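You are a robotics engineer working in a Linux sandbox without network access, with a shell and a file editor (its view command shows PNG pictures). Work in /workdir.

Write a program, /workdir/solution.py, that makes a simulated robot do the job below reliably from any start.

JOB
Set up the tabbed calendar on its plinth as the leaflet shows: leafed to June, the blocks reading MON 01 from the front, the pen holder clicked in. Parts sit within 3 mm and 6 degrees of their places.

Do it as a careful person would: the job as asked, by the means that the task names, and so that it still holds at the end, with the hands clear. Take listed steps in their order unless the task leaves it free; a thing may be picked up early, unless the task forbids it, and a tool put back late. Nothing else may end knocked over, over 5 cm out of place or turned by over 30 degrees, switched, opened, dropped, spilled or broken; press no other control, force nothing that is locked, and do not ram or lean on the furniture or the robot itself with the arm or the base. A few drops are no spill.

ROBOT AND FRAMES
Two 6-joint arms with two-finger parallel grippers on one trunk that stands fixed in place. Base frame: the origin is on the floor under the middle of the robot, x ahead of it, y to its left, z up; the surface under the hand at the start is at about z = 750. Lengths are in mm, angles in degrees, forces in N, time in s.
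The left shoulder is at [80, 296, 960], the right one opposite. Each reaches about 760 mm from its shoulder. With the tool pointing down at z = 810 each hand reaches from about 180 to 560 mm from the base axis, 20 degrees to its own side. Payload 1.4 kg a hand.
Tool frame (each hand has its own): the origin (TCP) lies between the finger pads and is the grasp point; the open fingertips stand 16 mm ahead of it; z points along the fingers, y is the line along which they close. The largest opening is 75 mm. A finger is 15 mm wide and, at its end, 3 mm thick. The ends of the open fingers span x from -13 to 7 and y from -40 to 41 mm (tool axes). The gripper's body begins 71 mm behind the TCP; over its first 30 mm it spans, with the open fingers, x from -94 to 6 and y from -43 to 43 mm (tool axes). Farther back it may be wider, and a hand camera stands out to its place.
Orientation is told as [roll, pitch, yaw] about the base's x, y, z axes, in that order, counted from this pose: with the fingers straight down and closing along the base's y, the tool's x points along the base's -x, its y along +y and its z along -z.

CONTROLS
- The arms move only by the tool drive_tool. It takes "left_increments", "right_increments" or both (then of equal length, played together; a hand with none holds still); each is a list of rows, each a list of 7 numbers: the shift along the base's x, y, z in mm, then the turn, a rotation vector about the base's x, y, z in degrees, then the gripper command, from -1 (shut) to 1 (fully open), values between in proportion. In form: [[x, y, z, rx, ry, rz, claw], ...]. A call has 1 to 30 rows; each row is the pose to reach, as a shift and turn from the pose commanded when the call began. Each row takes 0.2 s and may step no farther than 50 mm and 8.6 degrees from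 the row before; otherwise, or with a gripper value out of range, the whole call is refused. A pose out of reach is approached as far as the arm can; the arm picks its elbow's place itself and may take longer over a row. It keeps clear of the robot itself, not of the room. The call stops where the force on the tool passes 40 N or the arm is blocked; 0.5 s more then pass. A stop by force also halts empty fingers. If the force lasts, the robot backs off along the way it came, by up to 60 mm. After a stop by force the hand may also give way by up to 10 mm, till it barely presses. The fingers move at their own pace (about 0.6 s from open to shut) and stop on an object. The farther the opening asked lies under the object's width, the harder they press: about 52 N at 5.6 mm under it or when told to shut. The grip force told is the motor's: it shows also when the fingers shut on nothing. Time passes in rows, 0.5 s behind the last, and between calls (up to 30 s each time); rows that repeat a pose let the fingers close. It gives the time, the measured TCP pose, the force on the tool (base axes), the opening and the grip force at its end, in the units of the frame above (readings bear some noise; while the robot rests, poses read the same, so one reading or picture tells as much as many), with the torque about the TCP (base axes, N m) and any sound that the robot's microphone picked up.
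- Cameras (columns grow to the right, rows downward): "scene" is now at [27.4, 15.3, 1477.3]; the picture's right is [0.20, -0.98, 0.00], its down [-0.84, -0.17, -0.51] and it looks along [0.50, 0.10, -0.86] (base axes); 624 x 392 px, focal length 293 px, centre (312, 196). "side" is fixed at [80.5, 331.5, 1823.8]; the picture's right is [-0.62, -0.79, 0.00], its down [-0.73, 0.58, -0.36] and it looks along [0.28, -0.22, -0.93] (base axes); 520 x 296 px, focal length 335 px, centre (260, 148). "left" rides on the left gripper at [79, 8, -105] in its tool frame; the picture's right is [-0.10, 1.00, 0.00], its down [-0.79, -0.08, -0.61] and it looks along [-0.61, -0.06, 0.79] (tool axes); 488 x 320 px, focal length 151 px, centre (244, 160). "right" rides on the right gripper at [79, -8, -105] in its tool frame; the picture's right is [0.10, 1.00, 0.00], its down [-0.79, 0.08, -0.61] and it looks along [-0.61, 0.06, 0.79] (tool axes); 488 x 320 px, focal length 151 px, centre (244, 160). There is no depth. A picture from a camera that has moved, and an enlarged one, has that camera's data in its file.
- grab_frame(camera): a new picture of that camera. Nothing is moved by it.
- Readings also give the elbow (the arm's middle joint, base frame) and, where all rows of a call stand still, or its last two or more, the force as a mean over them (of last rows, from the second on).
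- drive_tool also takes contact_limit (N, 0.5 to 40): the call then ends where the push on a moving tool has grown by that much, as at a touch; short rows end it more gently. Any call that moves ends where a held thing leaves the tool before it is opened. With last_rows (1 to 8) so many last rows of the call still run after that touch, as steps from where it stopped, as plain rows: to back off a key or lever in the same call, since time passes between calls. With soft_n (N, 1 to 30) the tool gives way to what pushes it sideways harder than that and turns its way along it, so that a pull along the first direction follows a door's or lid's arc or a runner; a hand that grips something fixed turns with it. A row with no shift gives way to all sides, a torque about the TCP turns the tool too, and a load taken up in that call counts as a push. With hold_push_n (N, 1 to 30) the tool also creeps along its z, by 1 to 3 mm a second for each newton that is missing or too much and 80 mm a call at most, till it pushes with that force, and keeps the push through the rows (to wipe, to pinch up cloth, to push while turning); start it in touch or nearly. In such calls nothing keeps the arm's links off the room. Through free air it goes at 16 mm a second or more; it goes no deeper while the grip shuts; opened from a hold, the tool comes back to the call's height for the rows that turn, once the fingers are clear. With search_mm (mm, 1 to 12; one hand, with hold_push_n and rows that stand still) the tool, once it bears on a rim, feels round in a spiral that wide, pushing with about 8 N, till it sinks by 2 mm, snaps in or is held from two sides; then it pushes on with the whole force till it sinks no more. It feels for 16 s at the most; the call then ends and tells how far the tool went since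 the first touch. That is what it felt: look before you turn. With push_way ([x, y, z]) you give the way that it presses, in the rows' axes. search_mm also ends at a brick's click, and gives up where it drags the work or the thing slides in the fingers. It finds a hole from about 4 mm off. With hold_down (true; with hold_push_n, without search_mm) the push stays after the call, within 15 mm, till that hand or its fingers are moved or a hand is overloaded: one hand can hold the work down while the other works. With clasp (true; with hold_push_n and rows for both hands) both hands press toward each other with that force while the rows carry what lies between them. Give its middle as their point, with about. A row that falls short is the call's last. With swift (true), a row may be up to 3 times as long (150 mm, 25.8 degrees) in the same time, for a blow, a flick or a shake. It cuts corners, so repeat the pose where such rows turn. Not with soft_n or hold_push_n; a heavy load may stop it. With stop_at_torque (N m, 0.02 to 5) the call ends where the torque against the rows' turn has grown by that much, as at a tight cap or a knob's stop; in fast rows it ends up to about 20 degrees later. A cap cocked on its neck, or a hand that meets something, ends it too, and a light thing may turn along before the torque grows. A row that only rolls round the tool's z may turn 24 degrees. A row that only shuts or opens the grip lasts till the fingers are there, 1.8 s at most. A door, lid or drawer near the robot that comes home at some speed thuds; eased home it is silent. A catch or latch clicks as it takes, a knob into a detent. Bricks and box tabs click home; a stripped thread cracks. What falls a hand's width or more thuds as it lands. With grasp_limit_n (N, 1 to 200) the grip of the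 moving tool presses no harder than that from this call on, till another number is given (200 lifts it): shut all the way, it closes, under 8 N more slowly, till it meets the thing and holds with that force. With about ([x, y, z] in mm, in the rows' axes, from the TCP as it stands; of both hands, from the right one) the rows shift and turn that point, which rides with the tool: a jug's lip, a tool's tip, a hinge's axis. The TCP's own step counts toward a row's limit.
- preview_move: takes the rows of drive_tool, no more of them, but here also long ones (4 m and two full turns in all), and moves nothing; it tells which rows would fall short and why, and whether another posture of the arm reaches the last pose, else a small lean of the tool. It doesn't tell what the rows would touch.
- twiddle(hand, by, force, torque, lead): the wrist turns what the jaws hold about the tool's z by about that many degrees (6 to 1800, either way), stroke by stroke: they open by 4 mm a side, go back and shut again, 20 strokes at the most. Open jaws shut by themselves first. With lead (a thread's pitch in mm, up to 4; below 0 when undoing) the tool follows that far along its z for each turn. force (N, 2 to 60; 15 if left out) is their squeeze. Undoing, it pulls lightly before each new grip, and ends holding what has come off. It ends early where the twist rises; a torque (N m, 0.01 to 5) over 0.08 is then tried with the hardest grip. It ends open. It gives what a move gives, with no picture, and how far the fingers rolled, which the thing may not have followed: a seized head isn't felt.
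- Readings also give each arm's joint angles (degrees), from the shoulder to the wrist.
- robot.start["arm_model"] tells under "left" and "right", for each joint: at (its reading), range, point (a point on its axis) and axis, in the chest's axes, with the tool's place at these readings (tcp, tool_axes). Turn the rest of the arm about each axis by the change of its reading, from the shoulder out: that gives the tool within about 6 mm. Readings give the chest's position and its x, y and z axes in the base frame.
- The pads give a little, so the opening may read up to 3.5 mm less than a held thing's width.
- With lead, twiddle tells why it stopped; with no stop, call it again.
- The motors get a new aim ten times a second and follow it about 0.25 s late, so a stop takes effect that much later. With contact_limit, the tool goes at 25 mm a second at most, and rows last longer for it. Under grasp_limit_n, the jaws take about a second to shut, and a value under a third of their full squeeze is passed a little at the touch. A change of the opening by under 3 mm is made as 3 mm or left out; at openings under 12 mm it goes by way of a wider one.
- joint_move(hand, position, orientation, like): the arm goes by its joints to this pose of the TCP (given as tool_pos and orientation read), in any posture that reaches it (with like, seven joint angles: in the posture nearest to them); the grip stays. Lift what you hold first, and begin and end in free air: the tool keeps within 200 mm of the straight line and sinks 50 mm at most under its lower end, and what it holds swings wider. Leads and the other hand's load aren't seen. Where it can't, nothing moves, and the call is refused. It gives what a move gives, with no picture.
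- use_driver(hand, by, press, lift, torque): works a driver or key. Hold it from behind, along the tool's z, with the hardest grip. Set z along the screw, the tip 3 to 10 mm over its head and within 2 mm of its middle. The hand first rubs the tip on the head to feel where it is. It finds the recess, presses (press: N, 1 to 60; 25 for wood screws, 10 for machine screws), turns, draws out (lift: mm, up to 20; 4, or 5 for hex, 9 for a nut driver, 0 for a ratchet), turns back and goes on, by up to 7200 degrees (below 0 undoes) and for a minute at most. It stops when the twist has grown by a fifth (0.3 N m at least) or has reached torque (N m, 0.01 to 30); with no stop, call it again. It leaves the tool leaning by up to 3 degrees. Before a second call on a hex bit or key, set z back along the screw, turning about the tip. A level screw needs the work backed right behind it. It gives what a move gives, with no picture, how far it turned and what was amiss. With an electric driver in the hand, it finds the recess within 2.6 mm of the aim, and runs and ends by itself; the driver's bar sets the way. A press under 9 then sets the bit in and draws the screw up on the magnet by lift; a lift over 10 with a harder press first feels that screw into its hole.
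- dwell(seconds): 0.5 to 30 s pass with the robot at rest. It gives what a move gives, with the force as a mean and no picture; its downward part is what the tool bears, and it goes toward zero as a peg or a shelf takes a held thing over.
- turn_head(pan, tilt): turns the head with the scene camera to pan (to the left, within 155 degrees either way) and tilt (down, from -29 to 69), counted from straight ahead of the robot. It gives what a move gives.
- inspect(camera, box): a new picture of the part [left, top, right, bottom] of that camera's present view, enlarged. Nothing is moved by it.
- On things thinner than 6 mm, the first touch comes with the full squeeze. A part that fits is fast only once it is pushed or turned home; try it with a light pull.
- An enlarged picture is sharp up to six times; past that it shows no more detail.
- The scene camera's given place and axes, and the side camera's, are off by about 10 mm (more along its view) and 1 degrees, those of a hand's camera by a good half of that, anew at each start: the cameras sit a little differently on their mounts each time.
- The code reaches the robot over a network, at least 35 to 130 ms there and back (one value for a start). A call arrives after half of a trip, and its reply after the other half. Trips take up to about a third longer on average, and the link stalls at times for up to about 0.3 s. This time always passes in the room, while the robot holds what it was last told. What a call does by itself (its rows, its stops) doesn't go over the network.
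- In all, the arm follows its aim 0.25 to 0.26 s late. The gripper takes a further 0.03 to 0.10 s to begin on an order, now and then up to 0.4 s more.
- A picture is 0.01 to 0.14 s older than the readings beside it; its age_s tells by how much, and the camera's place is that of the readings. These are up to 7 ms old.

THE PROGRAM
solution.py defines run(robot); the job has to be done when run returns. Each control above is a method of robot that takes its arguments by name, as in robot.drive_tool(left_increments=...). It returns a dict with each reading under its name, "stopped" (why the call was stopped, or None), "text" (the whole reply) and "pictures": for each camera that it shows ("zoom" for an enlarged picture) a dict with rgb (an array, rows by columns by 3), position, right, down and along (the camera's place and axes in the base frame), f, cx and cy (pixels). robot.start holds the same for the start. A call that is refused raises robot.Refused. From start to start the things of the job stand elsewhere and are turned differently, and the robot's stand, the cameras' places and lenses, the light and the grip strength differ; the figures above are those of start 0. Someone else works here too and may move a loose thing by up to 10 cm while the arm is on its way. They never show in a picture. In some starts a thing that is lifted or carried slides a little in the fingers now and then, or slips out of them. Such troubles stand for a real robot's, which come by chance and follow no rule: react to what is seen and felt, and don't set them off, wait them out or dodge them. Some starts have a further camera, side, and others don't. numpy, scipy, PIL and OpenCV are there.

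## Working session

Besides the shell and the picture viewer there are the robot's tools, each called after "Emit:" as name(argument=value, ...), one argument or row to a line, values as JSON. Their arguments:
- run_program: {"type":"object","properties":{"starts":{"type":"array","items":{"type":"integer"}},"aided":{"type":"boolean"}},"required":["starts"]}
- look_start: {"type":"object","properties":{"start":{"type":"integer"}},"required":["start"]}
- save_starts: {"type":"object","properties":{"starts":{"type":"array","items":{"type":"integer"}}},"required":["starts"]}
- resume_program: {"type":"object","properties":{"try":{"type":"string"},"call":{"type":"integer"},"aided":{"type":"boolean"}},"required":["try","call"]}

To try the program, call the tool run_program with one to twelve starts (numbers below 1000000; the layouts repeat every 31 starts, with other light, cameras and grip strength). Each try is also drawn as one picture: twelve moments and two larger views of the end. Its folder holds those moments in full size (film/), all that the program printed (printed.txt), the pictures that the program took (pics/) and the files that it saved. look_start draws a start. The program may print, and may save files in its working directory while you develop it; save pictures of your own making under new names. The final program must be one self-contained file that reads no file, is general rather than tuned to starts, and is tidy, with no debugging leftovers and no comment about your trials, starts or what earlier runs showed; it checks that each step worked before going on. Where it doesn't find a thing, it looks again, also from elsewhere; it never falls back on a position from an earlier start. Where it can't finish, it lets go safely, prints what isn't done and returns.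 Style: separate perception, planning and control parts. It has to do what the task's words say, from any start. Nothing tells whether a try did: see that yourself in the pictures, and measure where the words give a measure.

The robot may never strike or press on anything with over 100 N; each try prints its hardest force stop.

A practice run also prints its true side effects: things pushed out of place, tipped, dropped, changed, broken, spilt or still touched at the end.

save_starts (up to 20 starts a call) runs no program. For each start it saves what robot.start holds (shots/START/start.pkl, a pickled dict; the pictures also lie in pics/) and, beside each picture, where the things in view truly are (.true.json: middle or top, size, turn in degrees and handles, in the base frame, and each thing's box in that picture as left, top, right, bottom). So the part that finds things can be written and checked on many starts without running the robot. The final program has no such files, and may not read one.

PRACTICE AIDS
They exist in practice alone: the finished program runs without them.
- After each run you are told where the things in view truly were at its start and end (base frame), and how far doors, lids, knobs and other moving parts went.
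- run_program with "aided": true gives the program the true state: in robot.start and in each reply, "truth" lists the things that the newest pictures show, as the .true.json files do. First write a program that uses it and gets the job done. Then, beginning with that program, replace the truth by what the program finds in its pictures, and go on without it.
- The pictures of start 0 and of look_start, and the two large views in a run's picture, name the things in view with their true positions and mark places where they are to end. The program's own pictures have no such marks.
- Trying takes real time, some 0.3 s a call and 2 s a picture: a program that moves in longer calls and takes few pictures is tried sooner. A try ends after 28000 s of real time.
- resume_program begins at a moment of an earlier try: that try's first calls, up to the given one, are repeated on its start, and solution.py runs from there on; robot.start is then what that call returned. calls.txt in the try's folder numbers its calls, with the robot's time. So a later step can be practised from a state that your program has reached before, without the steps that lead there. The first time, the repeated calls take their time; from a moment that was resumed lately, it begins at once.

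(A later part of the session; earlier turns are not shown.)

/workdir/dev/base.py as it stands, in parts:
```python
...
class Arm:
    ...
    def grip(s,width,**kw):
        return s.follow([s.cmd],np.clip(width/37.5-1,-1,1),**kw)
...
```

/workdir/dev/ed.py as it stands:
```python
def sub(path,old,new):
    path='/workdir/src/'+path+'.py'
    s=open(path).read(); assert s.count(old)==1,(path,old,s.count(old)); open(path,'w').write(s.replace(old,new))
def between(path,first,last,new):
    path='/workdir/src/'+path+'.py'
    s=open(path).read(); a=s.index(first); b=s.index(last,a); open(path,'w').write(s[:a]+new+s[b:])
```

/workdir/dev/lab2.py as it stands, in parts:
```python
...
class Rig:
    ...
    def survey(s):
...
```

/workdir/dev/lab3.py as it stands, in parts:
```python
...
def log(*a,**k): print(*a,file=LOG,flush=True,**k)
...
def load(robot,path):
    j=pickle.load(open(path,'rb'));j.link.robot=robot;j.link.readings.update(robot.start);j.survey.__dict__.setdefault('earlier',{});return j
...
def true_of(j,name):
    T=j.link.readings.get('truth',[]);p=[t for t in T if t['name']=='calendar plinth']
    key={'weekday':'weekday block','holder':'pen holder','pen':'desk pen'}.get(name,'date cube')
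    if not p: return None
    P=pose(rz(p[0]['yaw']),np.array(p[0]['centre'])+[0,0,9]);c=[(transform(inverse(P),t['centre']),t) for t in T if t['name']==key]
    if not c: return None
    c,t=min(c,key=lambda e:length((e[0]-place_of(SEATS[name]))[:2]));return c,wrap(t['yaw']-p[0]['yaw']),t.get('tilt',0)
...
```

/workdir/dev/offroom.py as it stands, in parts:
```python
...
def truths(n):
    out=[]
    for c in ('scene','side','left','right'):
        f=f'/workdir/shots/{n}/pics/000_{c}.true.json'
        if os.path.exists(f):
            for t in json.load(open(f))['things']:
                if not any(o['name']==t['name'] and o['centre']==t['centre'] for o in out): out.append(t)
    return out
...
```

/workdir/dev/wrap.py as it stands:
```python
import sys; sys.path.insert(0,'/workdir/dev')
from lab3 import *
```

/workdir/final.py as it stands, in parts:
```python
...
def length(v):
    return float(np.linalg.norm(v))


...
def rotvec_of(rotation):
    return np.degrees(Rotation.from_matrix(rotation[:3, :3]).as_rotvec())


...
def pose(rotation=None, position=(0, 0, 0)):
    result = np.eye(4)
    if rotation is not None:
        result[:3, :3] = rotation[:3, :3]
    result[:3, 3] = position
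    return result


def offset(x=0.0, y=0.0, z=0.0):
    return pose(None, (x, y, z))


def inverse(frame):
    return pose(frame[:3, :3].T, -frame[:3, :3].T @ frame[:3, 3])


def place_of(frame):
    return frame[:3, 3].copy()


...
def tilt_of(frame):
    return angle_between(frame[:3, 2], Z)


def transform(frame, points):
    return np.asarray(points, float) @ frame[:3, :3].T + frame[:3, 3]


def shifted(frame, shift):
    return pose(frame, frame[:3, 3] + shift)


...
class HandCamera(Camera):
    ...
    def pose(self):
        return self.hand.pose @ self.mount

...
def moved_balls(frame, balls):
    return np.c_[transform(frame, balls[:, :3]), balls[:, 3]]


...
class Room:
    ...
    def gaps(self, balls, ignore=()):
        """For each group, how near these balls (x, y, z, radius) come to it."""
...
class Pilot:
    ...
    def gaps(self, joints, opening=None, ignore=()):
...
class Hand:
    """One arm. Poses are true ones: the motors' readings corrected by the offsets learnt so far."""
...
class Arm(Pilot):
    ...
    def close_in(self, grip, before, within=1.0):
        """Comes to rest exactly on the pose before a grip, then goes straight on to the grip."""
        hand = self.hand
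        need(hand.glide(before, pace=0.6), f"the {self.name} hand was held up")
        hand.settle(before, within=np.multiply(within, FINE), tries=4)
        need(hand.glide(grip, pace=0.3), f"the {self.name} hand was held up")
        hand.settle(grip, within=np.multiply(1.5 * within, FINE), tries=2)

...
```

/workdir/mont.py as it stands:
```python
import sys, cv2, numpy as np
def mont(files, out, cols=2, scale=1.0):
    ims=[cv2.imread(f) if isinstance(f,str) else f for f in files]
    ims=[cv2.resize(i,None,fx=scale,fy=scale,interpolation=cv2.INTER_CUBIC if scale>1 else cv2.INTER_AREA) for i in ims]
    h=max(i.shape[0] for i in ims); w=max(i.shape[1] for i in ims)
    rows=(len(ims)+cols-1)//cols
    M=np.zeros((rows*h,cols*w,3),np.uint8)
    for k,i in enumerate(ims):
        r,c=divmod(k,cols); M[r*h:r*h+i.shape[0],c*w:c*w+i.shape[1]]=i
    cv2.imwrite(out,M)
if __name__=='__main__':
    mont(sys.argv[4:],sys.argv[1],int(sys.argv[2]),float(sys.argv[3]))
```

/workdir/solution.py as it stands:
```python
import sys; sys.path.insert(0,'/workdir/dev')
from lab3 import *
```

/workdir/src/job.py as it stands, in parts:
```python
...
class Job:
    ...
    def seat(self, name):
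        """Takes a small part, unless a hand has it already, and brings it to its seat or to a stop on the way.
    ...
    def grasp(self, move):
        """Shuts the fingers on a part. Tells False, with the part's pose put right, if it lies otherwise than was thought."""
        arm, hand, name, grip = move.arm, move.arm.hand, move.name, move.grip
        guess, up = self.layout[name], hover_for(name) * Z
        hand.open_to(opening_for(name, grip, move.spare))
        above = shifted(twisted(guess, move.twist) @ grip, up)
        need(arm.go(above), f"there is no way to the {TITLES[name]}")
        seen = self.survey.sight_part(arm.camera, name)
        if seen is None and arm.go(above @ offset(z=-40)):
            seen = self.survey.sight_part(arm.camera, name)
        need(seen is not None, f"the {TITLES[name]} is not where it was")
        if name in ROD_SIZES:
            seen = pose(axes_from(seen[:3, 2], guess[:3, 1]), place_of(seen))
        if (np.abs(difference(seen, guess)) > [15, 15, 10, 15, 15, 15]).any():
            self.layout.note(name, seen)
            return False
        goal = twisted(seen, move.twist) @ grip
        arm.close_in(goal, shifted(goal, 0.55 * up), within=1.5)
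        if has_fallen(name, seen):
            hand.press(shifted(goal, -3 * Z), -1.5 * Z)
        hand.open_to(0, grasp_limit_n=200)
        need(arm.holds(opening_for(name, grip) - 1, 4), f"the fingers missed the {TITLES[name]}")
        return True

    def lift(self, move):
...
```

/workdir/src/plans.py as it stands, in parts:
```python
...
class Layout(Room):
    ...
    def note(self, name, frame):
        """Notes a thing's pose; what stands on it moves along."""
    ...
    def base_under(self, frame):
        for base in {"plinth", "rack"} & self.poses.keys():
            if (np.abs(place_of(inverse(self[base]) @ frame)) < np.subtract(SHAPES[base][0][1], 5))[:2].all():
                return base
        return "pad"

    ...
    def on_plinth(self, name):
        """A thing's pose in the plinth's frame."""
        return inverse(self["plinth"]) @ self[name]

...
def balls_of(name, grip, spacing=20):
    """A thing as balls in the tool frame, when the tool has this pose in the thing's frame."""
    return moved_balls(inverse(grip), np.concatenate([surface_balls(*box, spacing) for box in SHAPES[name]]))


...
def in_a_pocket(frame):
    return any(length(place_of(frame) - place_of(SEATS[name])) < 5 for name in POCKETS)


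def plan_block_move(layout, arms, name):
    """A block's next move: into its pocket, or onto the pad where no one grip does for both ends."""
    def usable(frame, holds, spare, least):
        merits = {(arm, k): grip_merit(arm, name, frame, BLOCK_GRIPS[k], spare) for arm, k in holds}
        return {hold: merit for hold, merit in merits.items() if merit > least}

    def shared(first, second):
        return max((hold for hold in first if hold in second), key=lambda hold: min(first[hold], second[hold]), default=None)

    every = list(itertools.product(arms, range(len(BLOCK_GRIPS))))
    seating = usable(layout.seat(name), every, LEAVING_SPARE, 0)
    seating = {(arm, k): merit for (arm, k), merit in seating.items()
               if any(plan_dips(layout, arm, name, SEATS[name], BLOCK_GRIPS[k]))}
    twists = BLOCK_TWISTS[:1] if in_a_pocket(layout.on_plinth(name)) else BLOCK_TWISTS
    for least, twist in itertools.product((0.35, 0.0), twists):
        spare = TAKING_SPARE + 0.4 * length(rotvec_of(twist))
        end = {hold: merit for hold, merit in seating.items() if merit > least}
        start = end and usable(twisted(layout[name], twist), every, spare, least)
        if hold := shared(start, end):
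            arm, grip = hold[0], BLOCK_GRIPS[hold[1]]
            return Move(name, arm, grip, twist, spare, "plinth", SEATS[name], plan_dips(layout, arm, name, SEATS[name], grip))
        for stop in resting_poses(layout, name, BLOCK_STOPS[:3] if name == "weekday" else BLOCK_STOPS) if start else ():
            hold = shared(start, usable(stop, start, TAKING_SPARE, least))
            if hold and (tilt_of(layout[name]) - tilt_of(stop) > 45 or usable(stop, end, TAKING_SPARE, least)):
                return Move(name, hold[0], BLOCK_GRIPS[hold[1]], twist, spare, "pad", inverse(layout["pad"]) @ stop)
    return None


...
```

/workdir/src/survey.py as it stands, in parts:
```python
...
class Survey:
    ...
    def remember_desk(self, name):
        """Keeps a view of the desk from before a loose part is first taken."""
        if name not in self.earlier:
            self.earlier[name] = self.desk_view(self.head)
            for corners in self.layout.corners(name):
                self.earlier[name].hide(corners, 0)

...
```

```bash
cd /workdir && ./sd 071
```

```text
== 071_start48
TROUBLE seat_holder the pen holder did not sink into its hole call 352
END cube[-0.2 -0. -0.3] 0/0 cale[-0.6 1.4 -0.8] 0/76 bloc[-0.3 -0. -0.3] 0/0 cube[-0.2 0.7 -0.3] 1/0 pen[0.9 -0.3 0. ] 91/0 hold[-0.2 0.7 0. ] -180/0
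== 071_start49

END cube[0.7 -0.6 -0.3] 0/0 cale[-0.4 0.7 -0.8] -1/76 bloc[-0.4 -0.6 -0.3] 0/0 cube[0.7 -0.6 -0.3] 1/0 pen[1.9 -0.6 0. ] 89/1 hold[0.9 -0.6 0. ] -179/1
== 071_start50
TROUBLE seat_white the white cube is out of reach call 318
END cube[0.7 0.4 -0.3] 96/90 cale[1.6 -0.3 -0.8] 0/76 bloc[0.6 0.4 -0.3] 0/0 cube[0.7 1.4 -0.3] 0/0 pen[2.9 0.4 0. ] -30/3 hold[0.9 0.4 0. ] 90/0
== 071_start62
 HALT right stopped in row 13 (right hand): the held thing left the tool; the commanded pose is now the measured one [13.4 34 94.2 50.5 91.5 7.3]
TROUBLE seat_white the white cube slipped from the right hand call 247
END cube[0.7 0.4 -0.3] 0/0 cale[0.6 1.7 -0.8] 0/76 bloc[-0.4 0.4 -0.3] 0/0 cube[0.7 0.4 -0.3] 0/0 pen[-0.1 0.4 0. ] -5/2 hold[0.9 0.4 0. ] 31/2
== 071_start64
TROUBLE seat_holder the pen holder did not sink into its hole call 393
END cube[-0.3 0.4 -0.3] 0/0 cale[0.6 -1.3 -0.8] 0/76 bloc[-0.4 -0.6 -0.3] 0/0 cube[-0.3 -0.6 -0.3] 0/0 pen[0.9 1.4 0. ] 32/2 hold[0.9 0.4 0. ] -179/0
== 071_start66

END cube[-0.4 -0.2 -0.3] 0/0 cale[-1.2 1. -0.8] -1/76 bloc[-0.5 -0.2 -0.3] -1/0 cube[-0.4 0.1 -0.3] 0/0 pen[2. 0. 0.] 87/2 hold[-0. 0.1 0. ] -180/0
== 071_start67

END cube[-0.3 0.4 -0.3] -1/0 cale[0.6 -0.3 -0.8] -1/76 bloc[-0.4 0.4 -0.3] 0/0 cube[-0.3 0.4 -0.3] 0/0 pen[-1.1 -0.6 0. ] 29/2 hold[-0.1 0.4 0. ] 12/1
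== 071_start74

END cube[0.7 0.4 -0.3] 0/0 cale[0.6 -0.3 -0.8] 0/76 bloc[-0.4 -0.6 -0.3] 0/0 cube[0.7 0.4 -0.3] 0/0 pen[-1.1 0.4 0. ] -119/3 hold[0.9 1.4 0. ] 31/0
== 071_start75

END cube[-0.3 -0.6 -0.3] 0/0 cale[0.6 -0.3 -0.8] -1/76 bloc[-0.4 -0.6 -0.3] 0/0 cube[-0.3 0.4 -0.3] 0/0 pen[-1.1 -0.6 0. ] 31/3 hold[0.9 0.4 0. ] -127/0
== 071_start77
TROUBLE seat_white the white cube is not where it was call 250
END cube[0.7 0.4 -0.3] 0/0 cale[0.6 0.7 -0.8] -1/76 bloc[-0.4 0.4 -0.3] 0/0 cube[-0.3 0.4 -0.3] 0/0 pen[-1.1 0.4 0. ] 87/3 hold[0.9 0.4 0. ] -180/0
```

```bash
cd /workdir && grep -E '_white|hover white' runs/071_start50/log.txt | sed -E 's/ +/ /g; s/ sp .*//; s/ t [0-9.]+ .*//' | cut -c1-130 | head -44; ./py - <<'E'
from offroom import truths
for t in truths(19):
    if t['name']=='date cube': print(t)
E
sed -n '/^def lettering/,/^def block_edges/p' src/parts.py | head -5; sed -n '/^BLOCK_TINTS/,/^def block_edges/p' src/parts.py
```

```text
 [18] sight_block_white 0.92 41 [ 3.2 0. 0. -0.8 -13.7 7.1]
 [19] sight_block_white 0.92 41 [ 3.2 -1.1 0. -0.3 -13.7 2.7]
 [20] sight_block_white 0.92 41 [ 3.2 0. 0. -0.8 -13.7 7.1]
 [21] sight_block_white 0.92 41 [ 5.3 -1. 0. -1.7 -13.7 14.5]
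 [111] sight_block_white 0.89 40 [-0.4 -0. -0. 0.1 0.1 -0.3]
## is_seated_white False [ 84.7 -130.2 -12.3 9.4 -12.8 106. ] call 284
 [112] sight_block_white 0.86 30 [-0.7 0.3 -0.2 1.2 -0.7 0.7]
 [115] sight_plinth_past_white 0.62 117 [ 2.6 0.6 0.5 -0. -0.2 0.2]
 [116] sight_plinth_past_white 0.57 87 [-0.3 -1.1 -0.1 -0. 0.1 -0.3]
## hover white right true-believed [-0.1 0.7 -0.4] tilt 82 12 toolz [-0.1 0.6 -0.8] grip [-0.3 -0. -1.7 1. 0.3 -0.1] call 306
## seat_white None call 315
 [118] sight_block_white 0.97 31 [-0.6 -0.9 0.1 -0.5 -0.4 0.3]
## is_seated_white False [ 0.9 -0.6 0.1 0.5 -90.4 -0. ] call 318
## TROUBLE seat_white the white cube is out of reach call 318
 [121] sight_block_white 0.97 31 [ 0. 0.1 0.1 0.2 -0.1 0.2]
## is_seated_white False [ 0.8 -0.7 0.2 0.6 -90.2 -0. ] call 321
## TROUBLE seat_white the white cube is out of reach call 321
 [124] sight_block_white 0.97 31 [-0. -0. 0.1 -0. -0. 0. ]
## is_seated_white False [ 0.8 -0.7 0.2 0.6 -90.2 -0. ] call 324
## TROUBLE seat_white the white cube is out of reach call 324
 [127] sight_block_white 0.97 31 [-0. 0. 0.1 -0. 0. 0.1]
## is_seated_white False [ 0.8 -0.8 0.3 0.6 -90.3 0. ] call 327
## TROUBLE seat_white the white cube is out of reach call 327
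 [130] sight_block_white 0.97 31 [-0. -0. 0.1 -0. -0.1 0.1]
## is_seated_white False [ 0.8 -0.8 0.4 0.6 -90.3 0. ] call 330
## TROUBLE seat_white the white cube is out of reach call 330
 [133] sight_block_white 0.97 31 [-0. -0. 0.1 0. -0. -0. ]
## is_seated_white False [ 0.8 -0.9 0.5 0.6 -90.2 0. ] call 333
## TROUBLE seat_white the white cube is out of reach call 333
 [136] sight_block_white 0.97 31 [-0. -0. 0.1 -0.1 0. 0.1]
## is_seated_white False [ 0.8 -0.9 0.6 0.6 -90.3 0.1] call 336
 [185] sight_block_white 0.97 31 [-0. -0. 0.1 -0. 0.1 -0.2]
## is_seated_white False [ 0.7 -1. 0.7 0.3 -90.2 0.2] call 491
## TROUBLE seat_white the white cube is out of reach call 491
 [188] sight_block_white 0.94 30 [-0. -0.1 0. -0.2 0.1 -0.2]
## is_seated_white False [ 0.8 -1.1 0.7 0.1 -90.4 0.1] call 494
## TROUBLE seat_white the white cube is out of reach call 494
 [191] sight_block_white 0.97 31 [-0. 0. 0. 0.1 -0.1 0. ]
## is_seated_white False [ 0.7 -1.1 0.8 0.2 -90.2 0.2] call 497
{'name': 'date cube', 'centre': [324.0, -149.0, 769.0], 'size': [30.0, 30.0, 30.0], 'yaw': 18.0, 'tilt': 15, 'foot_top_z': [750.0, 789.0], 'box': [347, 230, 365, 247]}
{'name': 'date cube', 'centre': [484.0, -498.0, 768.0], 'size': [30.0, 30.0, 30.0], 'yaw': 23.0, 'tilt': 12, 'foot_top_z': [750.0, 785.0], 'box': [459, 167, 479, 184]}
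BLOCK_TINTS = {"weekday": DARKER, "white": PLAIN, "red": chroma(BLOCK_COLOURS["red"])}


def block_lettering(name):
    ink = np.full(3, 25.0 if name == "white" else 210.0) - BLOCK_COLOURS[name]
    squares, patterns = [], []
    for rotation, text, height, level, places in FACES[name]:
        face = np.zeros((8 * 31, 8 * 63), np.float32)
        for letter, (middle, width) in zip(text, places):
            for stroke in STROKES[letter].split(","):
                points = np.array([[int(x), int(y)] for x, y in stroke.split()]) / 8 - 0.5
                points = points * [width - 3, height - 3] + [31.5 + middle, 15.5 + level]
                cv2.polylines(face, [np.int32(8 * points)], False, 1, 24)
        face = cv2.GaussianBlur(cv2.resize(face, (63, 31), interpolation=cv2.INTER_AREA), (0, 0), 0.8)
        for x in (round(middle) for middle, _ in places):
            squares.append(pose(rotation) @ offset(x, 2, 15))
            patterns.append(np.float32(face[8:27, 22 + x:41 + x, None] * ink))
    return Prints(squares, patterns)


def block_symmetries(name):
    """The turns that leave a block's outline as it is; no turn comes first."""
    turns = sorted(Rotation.create_group("O").as_matrix().round(), key=np.trace, reverse=True)
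    return [pose(each) for each in turns if np.allclose(np.abs(each) @ BLOCK_SIZES[name], BLOCK_SIZES[name])]


def block_edges(name, glaring=False):
```

```bash
cd /workdir && sed -n '/^STROKES/,/^BLOCK_TINTS/p' src/parts.py; grep -B3 -m1 "^STROKES" src/parts.py; ls runs/071_start50/pics | wc -l; awk '$1>=282 && $1<=319' runs/071_start50/calls.txt | grep -i inspect | cut -c1-100; ls runs/071_start50/pics | sed -n 1,6p; cat src/eyes.py | sed -n 1,108p
```

```text
STROKES = {"0": "30 11 04 17 38 58 77 84 71 50 30", "1": "06 48 40,00 80", "2": "06 17 38 58 77 86 75 22 00 80",
           "3": "07 38 58 87 86 54 34,54 83 81 50 30 01", "5": "78 18 04 35 55 84 82 71 50 30 01",
           "7": "08 88 87 54 30", "M": "00 08 18 40 78 88 80", "N": "00 08 80 88", "T": "08 88,48 40",
           "U": "08 03 11 30 50 71 83 88", "E": "88 08 00 80,04 74", "W": "08 20 48 60 88",
           "D": "00 08 48 77 84 71 40 00", "O": "30 11 04 17 38 58 77 84 71 50 30", "H": "00 08,80 88,04 84"}
SIDES = [rz(90 * k) @ rx(90) for k in range(4)]
FACES = {"weekday": [(SIDES[0], "MON", 13.6, 2.0, [(-14.7, 13.5), (0.7, 13.7), (15.6, 11.7)]),
                     (np.eye(3), "TUE", 15.6, 2.0, [(-15.4, 13.2), (-0.6, 13.0), (15.1, 12.5)]),
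                     (SIDES[2], "WED", 13.6, 2.0, [(-13.7, 18.5), (1.9, 10.7), (14.9, 11.0)]),
                     (rx(180), "THU", 15.0, 2.0, [(-15.6, 12.8), (-1.0, 12.6), (15.0, 12.6)])],
         **{name: [(side, digit, 17.0, 2.2, [(0, 12)]) for side, digit in zip(SIDES, digits)]
            for name, digits in (("white", "0123"), ("red", "1257"))}}
BLOCK_COLOURS = {"weekday": np.array([30.0, 30, 32]), "white": np.array([210.0, 208, 200]), "red": np.array([170.0, 40, 42])}
CLEAR_READING = 0.2
BLOCK_TINTS = {"weekday": DARKER, "white": PLAIN, "red": chroma(BLOCK_COLOURS["red"])}

# Letters as strokes between the points of a 9 x 9 grid. A face is given by its turn from the
# block's top, its text, the height and middle of that text, and each letter's middle and width.
STROKES = {"0": "30 11 04 17 38 58 77 84 71 50 30", "1": "06 48 40,00 80", "2": "06 17 38 58 77 86 75 22 00 80",
0
282 378.1 s inspect
283 378.5 s inspect
284 378.6 s inspect
285 379.6 s inspect
288 384.6 s inspect
296 391.8 s inspect
299 397.8 s inspect
300 397.9 s inspect
305 402.7 s inspect
317 418.7 s inspect
318 418.8 s inspect
from arms import *
# ======================================================================
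# Perception: the cameras
# ======================================================================


def given_camera(picture):
    axes = np.column_stack([picture["right"], picture["down"], picture["along"]])
    return pose(nearest_rotation(axes), picture["position"])


class Camera:
    """A camera whose pose is kept more exactly than its pictures tell."""

    def __init__(self, link, name):
        self.link, self.name = link, name
        self.lens = link.robot.start["pictures"][name]
        self.pose = given_camera(self.lens)

    def turn(self, pan, tilt):
        """Turns the head. Gives the new view."""
        self.link.call("turn_head", pan=pan, tilt=tilt)
        self.lens = self.link.picture(self.name)
        self.pose = given_camera(self.lens)
        return View(self.lens, self.pose)

    def scale_at(self, point):
        return View(self.lens, self.pose).scale_at(point)

    def doubt_at(self, point):
        """How far off a thing at this point may seem: three shifts and three turns."""
        return np.array([1, 1, 0.3, 0.1, 0.1, 0.4])

    def look(self, points=None, margin=6):
        """A new view; with points, one enlarged on them."""
        camera, box = self.pose, None
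        if points is not None:
            whole = View(self.lens, camera)
            pixels = whole.project(points)
            low, high = (np.clip(corner, 0, whole.size) for corner in (pixels.min(0) - margin, pixels.max(0) + margin))
            half = np.maximum(high - low, whole.size / 6) / 2
            middle = np.clip((low + high) / 2, half, whole.size - half)
            box = np.r_[middle - half, middle + half] if (2 * half < 0.9 * whole.size).all() else None
        return View(self.link.picture(self.name, box), camera)

    def look_for(self, model, guess, doubt, hidden=()):
        """A view of where a part may be. hidden lists the bodies that block the view, by their corners."""
        corners = transform(guess, model.ends[:, 0])
        view = self.look(corners, 4 + 2 * max(doubt[:3]) * self.scale_at(corners.mean(0)))
        for points in hidden:
            view.hide(points)
        return view

    def sight(self, model, guess, doubt, least, hidden=(), fewest=16):
        """The pose of a part near the guessed one, or None if too small a share or too few of its pieces show."""
        fit = locate(self.look_for(model, guess, doubt, hidden), model, guess, doubt, least + 0.1)
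        return fit.frame if fit.support >= least and fit.count >= fewest else None


class HandCamera(Camera):
    """The camera on a hand. Its place on the hand is measured on the outline of the fingers."""

    def __init__(self, hand):
        self.link, self.name, self.hand = hand.link, hand.name, hand
        self.lens = self.link.robot.start["pictures"][self.name]
        self.mount = inverse(hand.motor_pose()) @ given_camera(self.lens)

    @property
    def pose(self):
        return self.hand.pose @ self.mount

    def doubt_at(self, point):
        return self.hand.doubt_at(point)

    def aimed(self, rotation, target, distance, above=24.0):
        """The pose of a hand turned like this that shows a target so many degrees above its fingers."""
        sight = rotation @ self.mount[:3, :3] @ rx(above) @ Z
        return pose(rotation, target - distance * sight - rotation @ place_of(self.mount))

    def measure_mount(self):
        """Tells whether the fingers stood out well enough."""
        eye = offset(*place_of(self.mount))
        model = Edges().add(finger_edges(self.hand.opening), inverse(eye))
        view = Camera.look(self, transform(self.hand.pose @ eye, model.ends[:, 0]), margin=18)
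        view.camera = self.mount
        fit = locate(view, model, eye, (5, 4, 5, 0.4, 0.4, 0.4), enough=0.85)
        if fit.support > 0.75:
            self.mount = eye @ inverse(fit.frame) @ self.mount
        return fit.support > 0.75

    def measure_grip(self, model, grip):
        """The hand's pose in the frame of the part that it holds, or None if that does not show there."""
        held, slipped = (0.4, 0.5, 2, 0.3, 0.7, 0.3), (4, 0.6, 5, 0.6, 6, 0.6)
        view = self.look_for(model, self.hand.pose @ inverse(grip), slipped)
        view.camera = self.mount
        for doubt, least in ((held, 0.62), (slipped, 0.45)):
            fit = locate(view, model, inverse(grip), doubt)
            if fit.support > least:
                return inverse(fit.frame)
        return None

    def look(self, points=None, margin=6):
        view = super().look(points, margin)
        tool = self.hand.pose
        for side in (1, -1):
            view.hide(transform(tool, finger_points(FINGER_HULL, side, self.hand.opening)), 2)
        view.hide(transform(tool, box_corners([-60, -50, -90], [14, 50, -56])), 2)
        return viewls: cannot access 'runs/071_start50/pics': No such file or directory
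ls: cannot access 'runs/071_start50/pics': No such file or directory
```

```bash
cd /workdir && grep -E '\[11[2-4]\]' runs/071_start50/log.txt; ./tr 071_start50 285 298; sed -i 's/; rm -rf $x\/pics//' sd; cp dev/wrap.py solution.py; cat >> solution.py <<'E'
def run(robot):
    j=load(robot,'/workdir/runs/071_start50/state_284.pkl');DUMP[0]=1
    o=Hand.send
    def send(s,*a,**k):
        r=o(s,*a,**k);log('##',robot._n-1,s.opening,true_of(j,'white'));return r
    Hand.send=send
    m=j.move=plan_block_move(j.layout,j.arms[::-1],'white');log('## twist',rotvec_of(m.twist),m.spare,'grip',m.grip[:3].round(2).tolist());j.survey.remember_desk('white')
    j.grasp(m);j.lift(m)
E
```

```text
 [112] sight_block_white 0.86 30 [-0.7  0.3 -0.2  1.2 -0.7  0.7] sp [0.1 0.4 0.3]
 [113] measure_grip 0.79 11 [-0.7 -0.4 -1.7  0.1  1.  -0.1] sp [0.3 0.2 0.3]
 [114] measure_grip 1.0 14 [ 0.   0.   0.3  0.1 -0.  -0.2] sp [0.2 0.2 0.3]
286 380.6 r 1 grasp/open_to [246.7, -472.5, 1011.8] [2.8, 4.0, 1.7] w 45.9 0.1 F [2.2, -1.2, 0.4] 
287 384.5 r 16 grasp/go [322.3, -165.3, 816.6] [-8.1, -24.8, 112.8] w 45.9 0.0 F [-2.0, 0.7, 1.5] 
289 385.5 r 1 close_in/glide [325.7, -164.2, 798.7] [-9.7, -25.5, 114.0] w 45.9 0.0 F [-0.1, 0.5, 2.2] 
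290 386.2 r 1 settle/settle [326.8, -163.0, 799.2] [-10.1, -25.9, 114.1] w 45.9 0.0 F [-1.7, -0.4, -1.0] 
 settled True [0. 0.4 0.3 0. -0.2 0.1]
291 387.2 r 2 close_in/glide [319.3, -165.3, 772.4] [-8.4, -26.1, 113.2] w 46.2 0.4 F [0.6, -1.3, 1.3] 
292 388.0 r 1 settle/settle [320.2, -165.4, 772.4] [-8.6, -26.2, 113.3] w 46.2 1.0 F [-4.2, -1.2, 0.6] 
293 388.8 r 1 settle/settle [320.8, -163.8, 773.3] [-9.0, -26.7, 113.6] w 46.2 1.1 F [-2.1, -0.2, -2.1] 
 settled False [6.2 1.3 1.8 -0.2 -1.5 -0. ]
294 390.3 r 1 grasp/open_to [335.6, -157.6, 779.3] [-13.1, -26.5, 115.9] w 29.4 53.9 F [0.3, 0.7, -1.1] 
295 391.7 r 4 lift/glide [348.1, -153.2, 831.1] [-16.0, -26.3, 117.1] w 29.4 54.1 F [0.2, 0.9, -1.9] 
297 396.2 r 18 carry_to/go [424.4, -103.3, 828.3] [-6.4, -20.0, 27.5] w 29.4 53.7 F [-3.8, -3.7, 0.7] 
298 397.7 r 5 carry_to/go [447.3, -75.1, 828.2] [-4.5, -25.9, 4.4] w 29.1 53.6 F [-2.8, -3.5, 0.1] 
 settled True [1.6 -0.7 0.4 -0.2 -0. -0.3]
```

Emit:
resume_program(
  try="071_start50",
  call=284,
  aided=true,
)

```text
start 50: the program ran to its end; ended at 390 s after 10 calls; force stops 0; side effects: set tens is still touched; picture: runs/072_start50/film.png
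truly, at the start (base frame, mm): calendar plinth middle [516.0, -88.0, 764.0], turned -90.0 degrees; date cube middle [324.0, -149.0, 769.0], turned 18.0 degrees; tabbed calendar middle [483.0, 250.0, 794.0], turned -90.0 degrees; weekday block middle [446.0, -369.0, 770.0], turned 1.0 degrees; date cube middle [484.0, -498.0, 768.0], turned 23.0 degrees; desk pen middle [587.0, -380.0, 827.0], turned -90.0 degrees; pen holder middle [588.0, -322.0, 807.0], turned -90.0 degrees; desk pad middle [488.0, -50.0, 752.0], turned -90.0 degrees; back board middle [472.0, 250.0, 792.0], turned to -0.0 degrees (shut 0.0, open 28.0); tabbed january leaf middle [492.0, 248.0, 798.0], turned to -0.0 degrees (shut 0.0, open 329.0); tabbed march leaf middle [493.0, 248.0, 798.0], turned to -0.0 degrees (shut 0.0, open 329.0); tabbed may leaf middle [493.0, 248.0, 797.0], turned to -0.0 degrees (shut 0.0, open 329.0); tabbed july leaf middle [493.0, 248.0, 797.0], turned to -0.0 degrees (shut 0.0, open 329.0); tabbed september leaf middle [494.0, 248.0, 796.0], turned to -0.0 degrees (shut 0.0, open 329.0); tabbed february leaf middle [492.0, 252.0, 798.0], turned to -0.0 degrees (shut 0.0, open 329.0); tabbed november leaf middle [494.0, 248.0, 796.0], turned to -0.0 degrees (shut 0.0, open 329.0)
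truly, at the end (base frame, mm): calendar plinth middle [516.0, -87.0, 764.0], turned -90.0 degrees; date cube middle [325.0, -149.0, 816.0], turned 17.0 degrees; tabbed calendar middle [526.0, -71.0, 855.0], turned -90.0 degrees; weekday block middle [453.0, -7.0, 782.0], turned -90.0 degrees; date cube middle [484.0, -498.0, 768.0], turned 23.0 degrees; desk pen middle [587.0, -380.0, 827.0], turned -90.0 degrees; pen holder middle [588.0, -322.0, 807.0], turned -90.0 degrees; desk pad middle [488.0, -50.0, 752.0], turned -90.0 degrees; tabbed july leaf middle [526.0, -73.0, 865.0], turned to -0.0 degrees (shut 0.0, open 329.0); tabbed september leaf middle [527.0, -73.0, 865.0], turned to -0.0 degrees (shut 0.0, open 329.0); tabbed november leaf middle [527.0, -73.0, 865.0], turned to -0.0 degrees (shut 0.0, open 329.0); tabbed june leaf middle [526.0, -69.0, 865.0], turned to -0.0 degrees (shut 0.0, open 329.0); tabbed august leaf middle [526.0, -69.0, 865.0], turned to -0.0 degrees (shut 0.0, open 329.0); tabbed october leaf middle [527.0, -69.0, 865.0], turned to -0.0 degrees (shut 0.0, open 329.0); tabbed december leaf middle [528.0, -69.0, 865.0], turned to -0.0 degrees (shut 0.0, open 329.0); tabbed january leaf middle [563.0, -73.0, 864.0], turned to 329.2 degrees (shut 0.0, open 329.0)
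truly, parts that move: back board turns from 0 (shut) to 28 (open) degrees: -0 at the start, -0 to 28 on the way, 28 at the end; tabbed january leaf turns from 0 (shut) to 329 (open) degrees: -0 at the start, -0 to 329.8 on the way, 329.2 at the end; tabbed march leaf turns from 0 (shut) to 329 (open) degrees: -0 at the start, -0 to 329.2 on the way, 329.2 at the end; tabbed may leaf turns from 0 (shut) to 329 (open) degrees: -0 at the start, -0 to 329.2 on the way, 329.2 at the end; tabbed july leaf turns from 0 (shut) to 329 (open) degrees: -0 at the start, -0 to -0 on the way, -0 at the end; tabbed september leaf turns from 0 (shut) to 329 (open) degrees: -0 at the start, -0 to -0 on the way, -0 at the end; tabbed february leaf turns from 0 (shut) to 329 (open) degrees: -0 at the start, -0 to 329.5 on the way, 329.2 at the end; tabbed november leaf turns from 0 (shut) to 329 (open) degrees: -0 at the start, -0 to -0 on the way, -0 at the end
```

```bash
cd /workdir && cut -c1-200 runs/072_start50/log.txt; cd runs/072_start50; python3 ../../mont.py /tmp/a.png 3 0.7 dbg_001*.jpg dbg_002*.jpg
```

```text
## twist [0. 0. 0.] 16.0 grip [[0.0, -1.0, 0.0, 0.0], [-0.87, -0.0, 0.5, -9.85], [-0.5, 0.0, -0.87, 11.06]]
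## 2 45.9 (array([  62., -192.,   -4.]), 107.0, 15)
## 3 45.9 (array([  62., -192.,   -4.]), 107.0, 15)
 [1] sight_block_white 0.89 31 [-0.5  0.5 -0.1  1.2 -0.7  0.8] sp [0.1 0.3 0.3]
## 5 45.9 (array([  62., -192.,   -4.]), 107.0, 15)
## 6 45.9 (array([  62., -192.,   -4.]), 107.0, 15)
## 7 45.9 (array([  62., -192.,   -4.]), 107.0, 15)
## 8 29.1 (array([  62., -193.,   -4.]), 107.0, 15)
## 9 29.1 (array([  61., -191.,   43.]), 107.0, 15)
 [2] measure_grip 0.76 13 [-0.  -0.1 -0.  -0.   0.3  0. ] sp [0.2 0.2 0.3]
```

View /tmp/a.png

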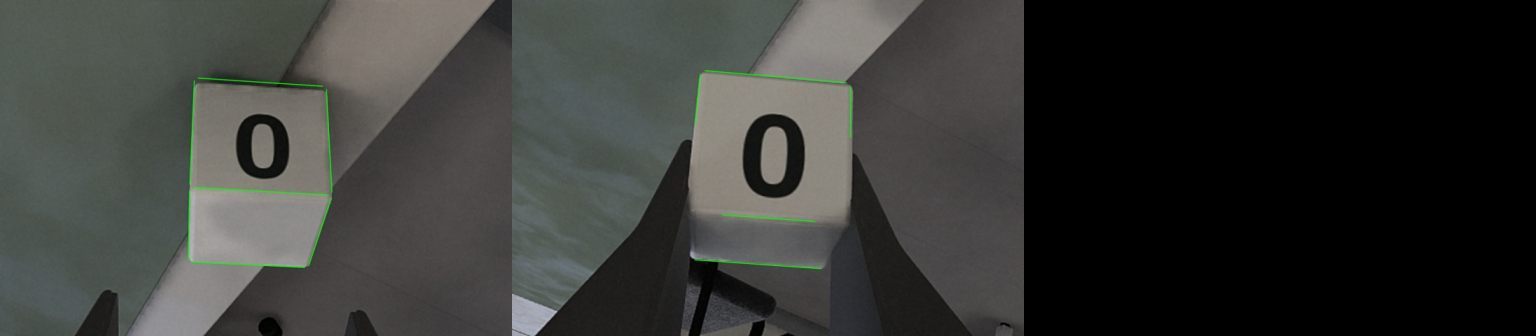

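```bash
cd /workdir && cat > /tmp/e.py <<'E'
from ed import *
sub('job','arm.close_in(goal, shifted(goal, 0.55 * up), within=1.5)','arm.close_in(goal, shifted(goal, 0.55 * (up - up @ goal[:3, 1] * goal[:3, 1])), within=1.5)')
sub('plans','''    twists = BLOCK_TWISTS[:1] if in_a_pocket(layout.on_plinth(name)) else BLOCK_TWISTS
    for least, twist in itertools.product((0.35, 0.0), twists):
        spare = TAKING_SPARE + 0.4 * length(rotvec_of(twist))
''','''    pocketed = in_a_pocket(layout.on_plinth(name))
    takes = [(twist, TAKING_SPARE + 0.4 * length(rotvec_of(twist))) for twist in (BLOCK_TWISTS[:1] if pocketed else BLOCK_TWISTS)]
    for least, (twist, spare) in itertools.product((0.35, 0.0), [*takes, (np.eye(4), LEAVING_SPARE)]):
''')
sub('plans','if hold and (tilt_of(layout[name]) - tilt_of(stop) > 45','if hold and (pocketed or tilt_of(layout[name]) - tilt_of(stop) > 45')
E
./py /tmp/e.py; cat > dev/blockplan.py <<'E'
"""./py dev/blockplan.py STATE mode : chains of block moves from wrong pocket poses or random places"""
from lab3 import *
import copy
j=pickle.load(open(sys.argv[1],'rb'));L=j.layout;rng=np.random.default_rng(int(sys.argv[3]) if len(sys.argv)>3 else 0)
def chain(name,f):
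    old=L[name];L.note(name,f);out=[];t=time.time()
    for _ in range(5):
        m=plan_block_move(L,j.arms[::-1],name)
        if m is None: out.append('NONE');break
        out.append(f'{m.arm.name[0]}{m.spare:.0f}>{m.base[:2]}{tilt_of(m.end):.0f}');L.note(name,L[m.base]@m.end)
        if m.base=='plinth': break
    else: out.append('LOOP')
    L.note(name,old);return ' '.join(out)+f' {time.time()-t:.0f}s'
for name in BLOCK_SIZES:
    S=BLOCK_SYMMETRIES[name]
    for k in range(4):
        s=S[rng.integers(1,len(S))]
        if sys.argv[2]=='pocket': f=L.seat(name)@s
        else:
            while 1:
                p=transform(L['plinth'],[rng.uniform(-150,380),rng.uniform(-170,80),0]);p[2]=TOPS[L.base_under(offset(*p))]+15;f=pose(rz(rng.uniform(0,360)),p)@s
                if min(L.gaps(moved_balls(f,balls_of(name,np.eye(4),10)),(name,'desk',L.base_under(f))).values())>0: break
        print(name,transform(inverse(L['plinth']),place_of(f)).round(),rotvec_of(inverse(L['plinth'])@f).round(),chain(name,f),flush=True)
    L.note(name,L.seat(name))
E
(./py dev/blockplan.py runs/071_start50/state_284.pkl pocket > /tmp/p1 &  ./py dev/blockplan.py runs/071_start50/state_284.pkl loose > /tmp/p2; wait); cat /tmp/p1 /tmp/p2
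```

```text
weekday [-80. -62.   9.] [ -0. 127. 127.] r16>pa90 r16>pa0 r16>pa0 r16>pl0 3s
weekday [-80. -62.   9.] [  0.   0. 180.] r16>pa0 r16>pl0 2s
weekday [-80. -62.   9.] [  0. 180.   0.] r16>pa90 r16>pa90 r16>pl0 3s
weekday [-80. -62.   9.] [-90.  -0.  -0.] r16>pa90 r16>pa90 r16>pl0 3s
white [-23. -62.   9.] [ 69. -69.  69.] r6>pa0 r16>pa0 r16>pl0 4s
white [-23. -62.   9.] [90.  0. -0.] r6>pa0 r16>pl0 2s
white [-23. -62.   9.] [ 0. 90.  0.] r6>pa90 r16>pa0 r16>pl0 3s
white [-23. -62.   9.] [90.  0. -0.] r6>pa0 r16>pl0 2s
red [ 18. -62.   9.] [ -0. -90.   0.] r6>pa90 r16>pa0 r16>pl0 3s
red [ 18. -62.   9.] [   0. -127.  127.] r6>pa0 r16>pl0 2s
red [ 18. -62.   9.] [180.   0.   0.] r6>pa90 r16>pa0 r16>pa0 r16>pl0 3s
red [ 18. -62.   9.] [ 127.   -0. -127.] r6>pa90 NONE 99s
weekday [  -7. -160.   -3.] [ 72. -65. -65.] r27>pa0 r16>pa0 r16>pl0 14s
weekday [237. -34.  -3.] [  -0.   -0. -114.] r16>pl0 1s
weekday [ 237. -126.   -3.] [-86. -31.  31.] r16>pa90 r16>pl0 2s
weekday [-135. -139.   -3.] [ 29. 111. 111.] r27>pa0 r16>pa0 r16>pl0 77s
white [370.   1.  -3.] [-83. -42.  42.] r16>pa90 r16>pl0 2s
white [215. -73.  -3.] [ 64. 168.   0.] r16>pa90 r16>pa90 r16>pl0 3s
white [ 29. -72.  14.] [-31. -86. -31.] r16>pa90 r16>pl0 2s
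white [291.  27.  -3.] [ 0.  0. -4.] r16>pl0 1s
red [89. 29. 14.] [-90.   6.  -6.] NONE 8s
red [ 206. -120.   -3.] [ 85.  58. -85.] r16>pa0 r16>pa0 r16>pl0 3s
red [353. -55.  -3.] [-2. 90.  2.] r29>pa0 r16>pl0 31s
red [114. -38.  14.] [ 60.  75. -60.] r16>pa0 r16>pa0 r16>pl0 2s/workdir/dev/blockplan.py:4: DeprecationWarning: Pickle, copy, and deepcopy support will be removed from itertools in Python 3.14.
  j=pickle.load(open(sys.argv[1],'rb'));L=j.layout;rng=np.random.default_rng(int(sys.argv[3]) if len(sys.argv)>3 else 0)
/workdir/dev/blockplan.py:4: DeprecationWarning: Pickle, copy, and deepcopy support will be removed from itertools in Python 3.14.
  j=pickle.load(open(sys.argv[1],'rb'));L=j.layout;rng=np.random.default_rng(int(sys.argv[3]) if len(sys.argv)>3 else 0)
```

```bash
cd /workdir && ls && ls runs | tail -15 && wc -l src/*.py && cat rs && cat build.py && du -sh /workdir
```

```text
backup
build.py
dbg
dev
final.py
mont.py
pics
py
rd
rs
runs
sd
shots
show
sm
solution.py
src
start0
tr
067_start47
068_start47
069_start47
070_start45
071_start48
071_start49
071_start50
071_start62
071_start64
071_start66
071_start67
071_start74
071_start75
071_start77
072_start50
   313 src/arms.py
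   107 src/cell.py
   108 src/eyes.py
   127 src/geometry.py
   508 src/job.py
   322 src/parts.py
   407 src/plans.py
   186 src/room.py
   268 src/survey.py
   421 src/vision.py
  2767 total
#!/bin/bash
# rs RUN CALL [RUN CALL ...] : make solution.py resume from the state whose clock matches; no args: plain dev wrapper
cp /workdir/dev/wrap.py /workdir/solution.py
if [ -n "$1" ]; then l=""; while [ -n "$1" ]; do l="$l'/workdir/runs/$1/state_$2.pkl',"; shift 2; done
echo "def run(robot): resume(robot,min([$l],key=lambda p:abs(pickle.load(open(p,'rb')).link.readings['clock']-robot.start['clock'])))" >> /workdir/solution.py; fi
exit 0
"""Joins src/*.py into final.py."""
import re
order=['geometry','vision','parts','eyes','survey','room','plans','arms','cell','job']
out=open('/workdir/src/header.txt').read()
for m in order:
    s=re.sub(r'^from (%s) import \*\n'%'|'.join(order),'',open(f'/workdir/src/{m}.py').read())
    imports=re.search(r'^import itertools.*?import Rotation\n\n',s,re.S|re.M)
    if imports: out+=imports[0].rstrip()+'\n';s=s.replace(imports[0],'')
    out+='\n\n'+s.strip()+'\n'
open('/workdir/final.py','w').write(out);print(len(out.splitlines()),'lines')
13G	/workdir
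```

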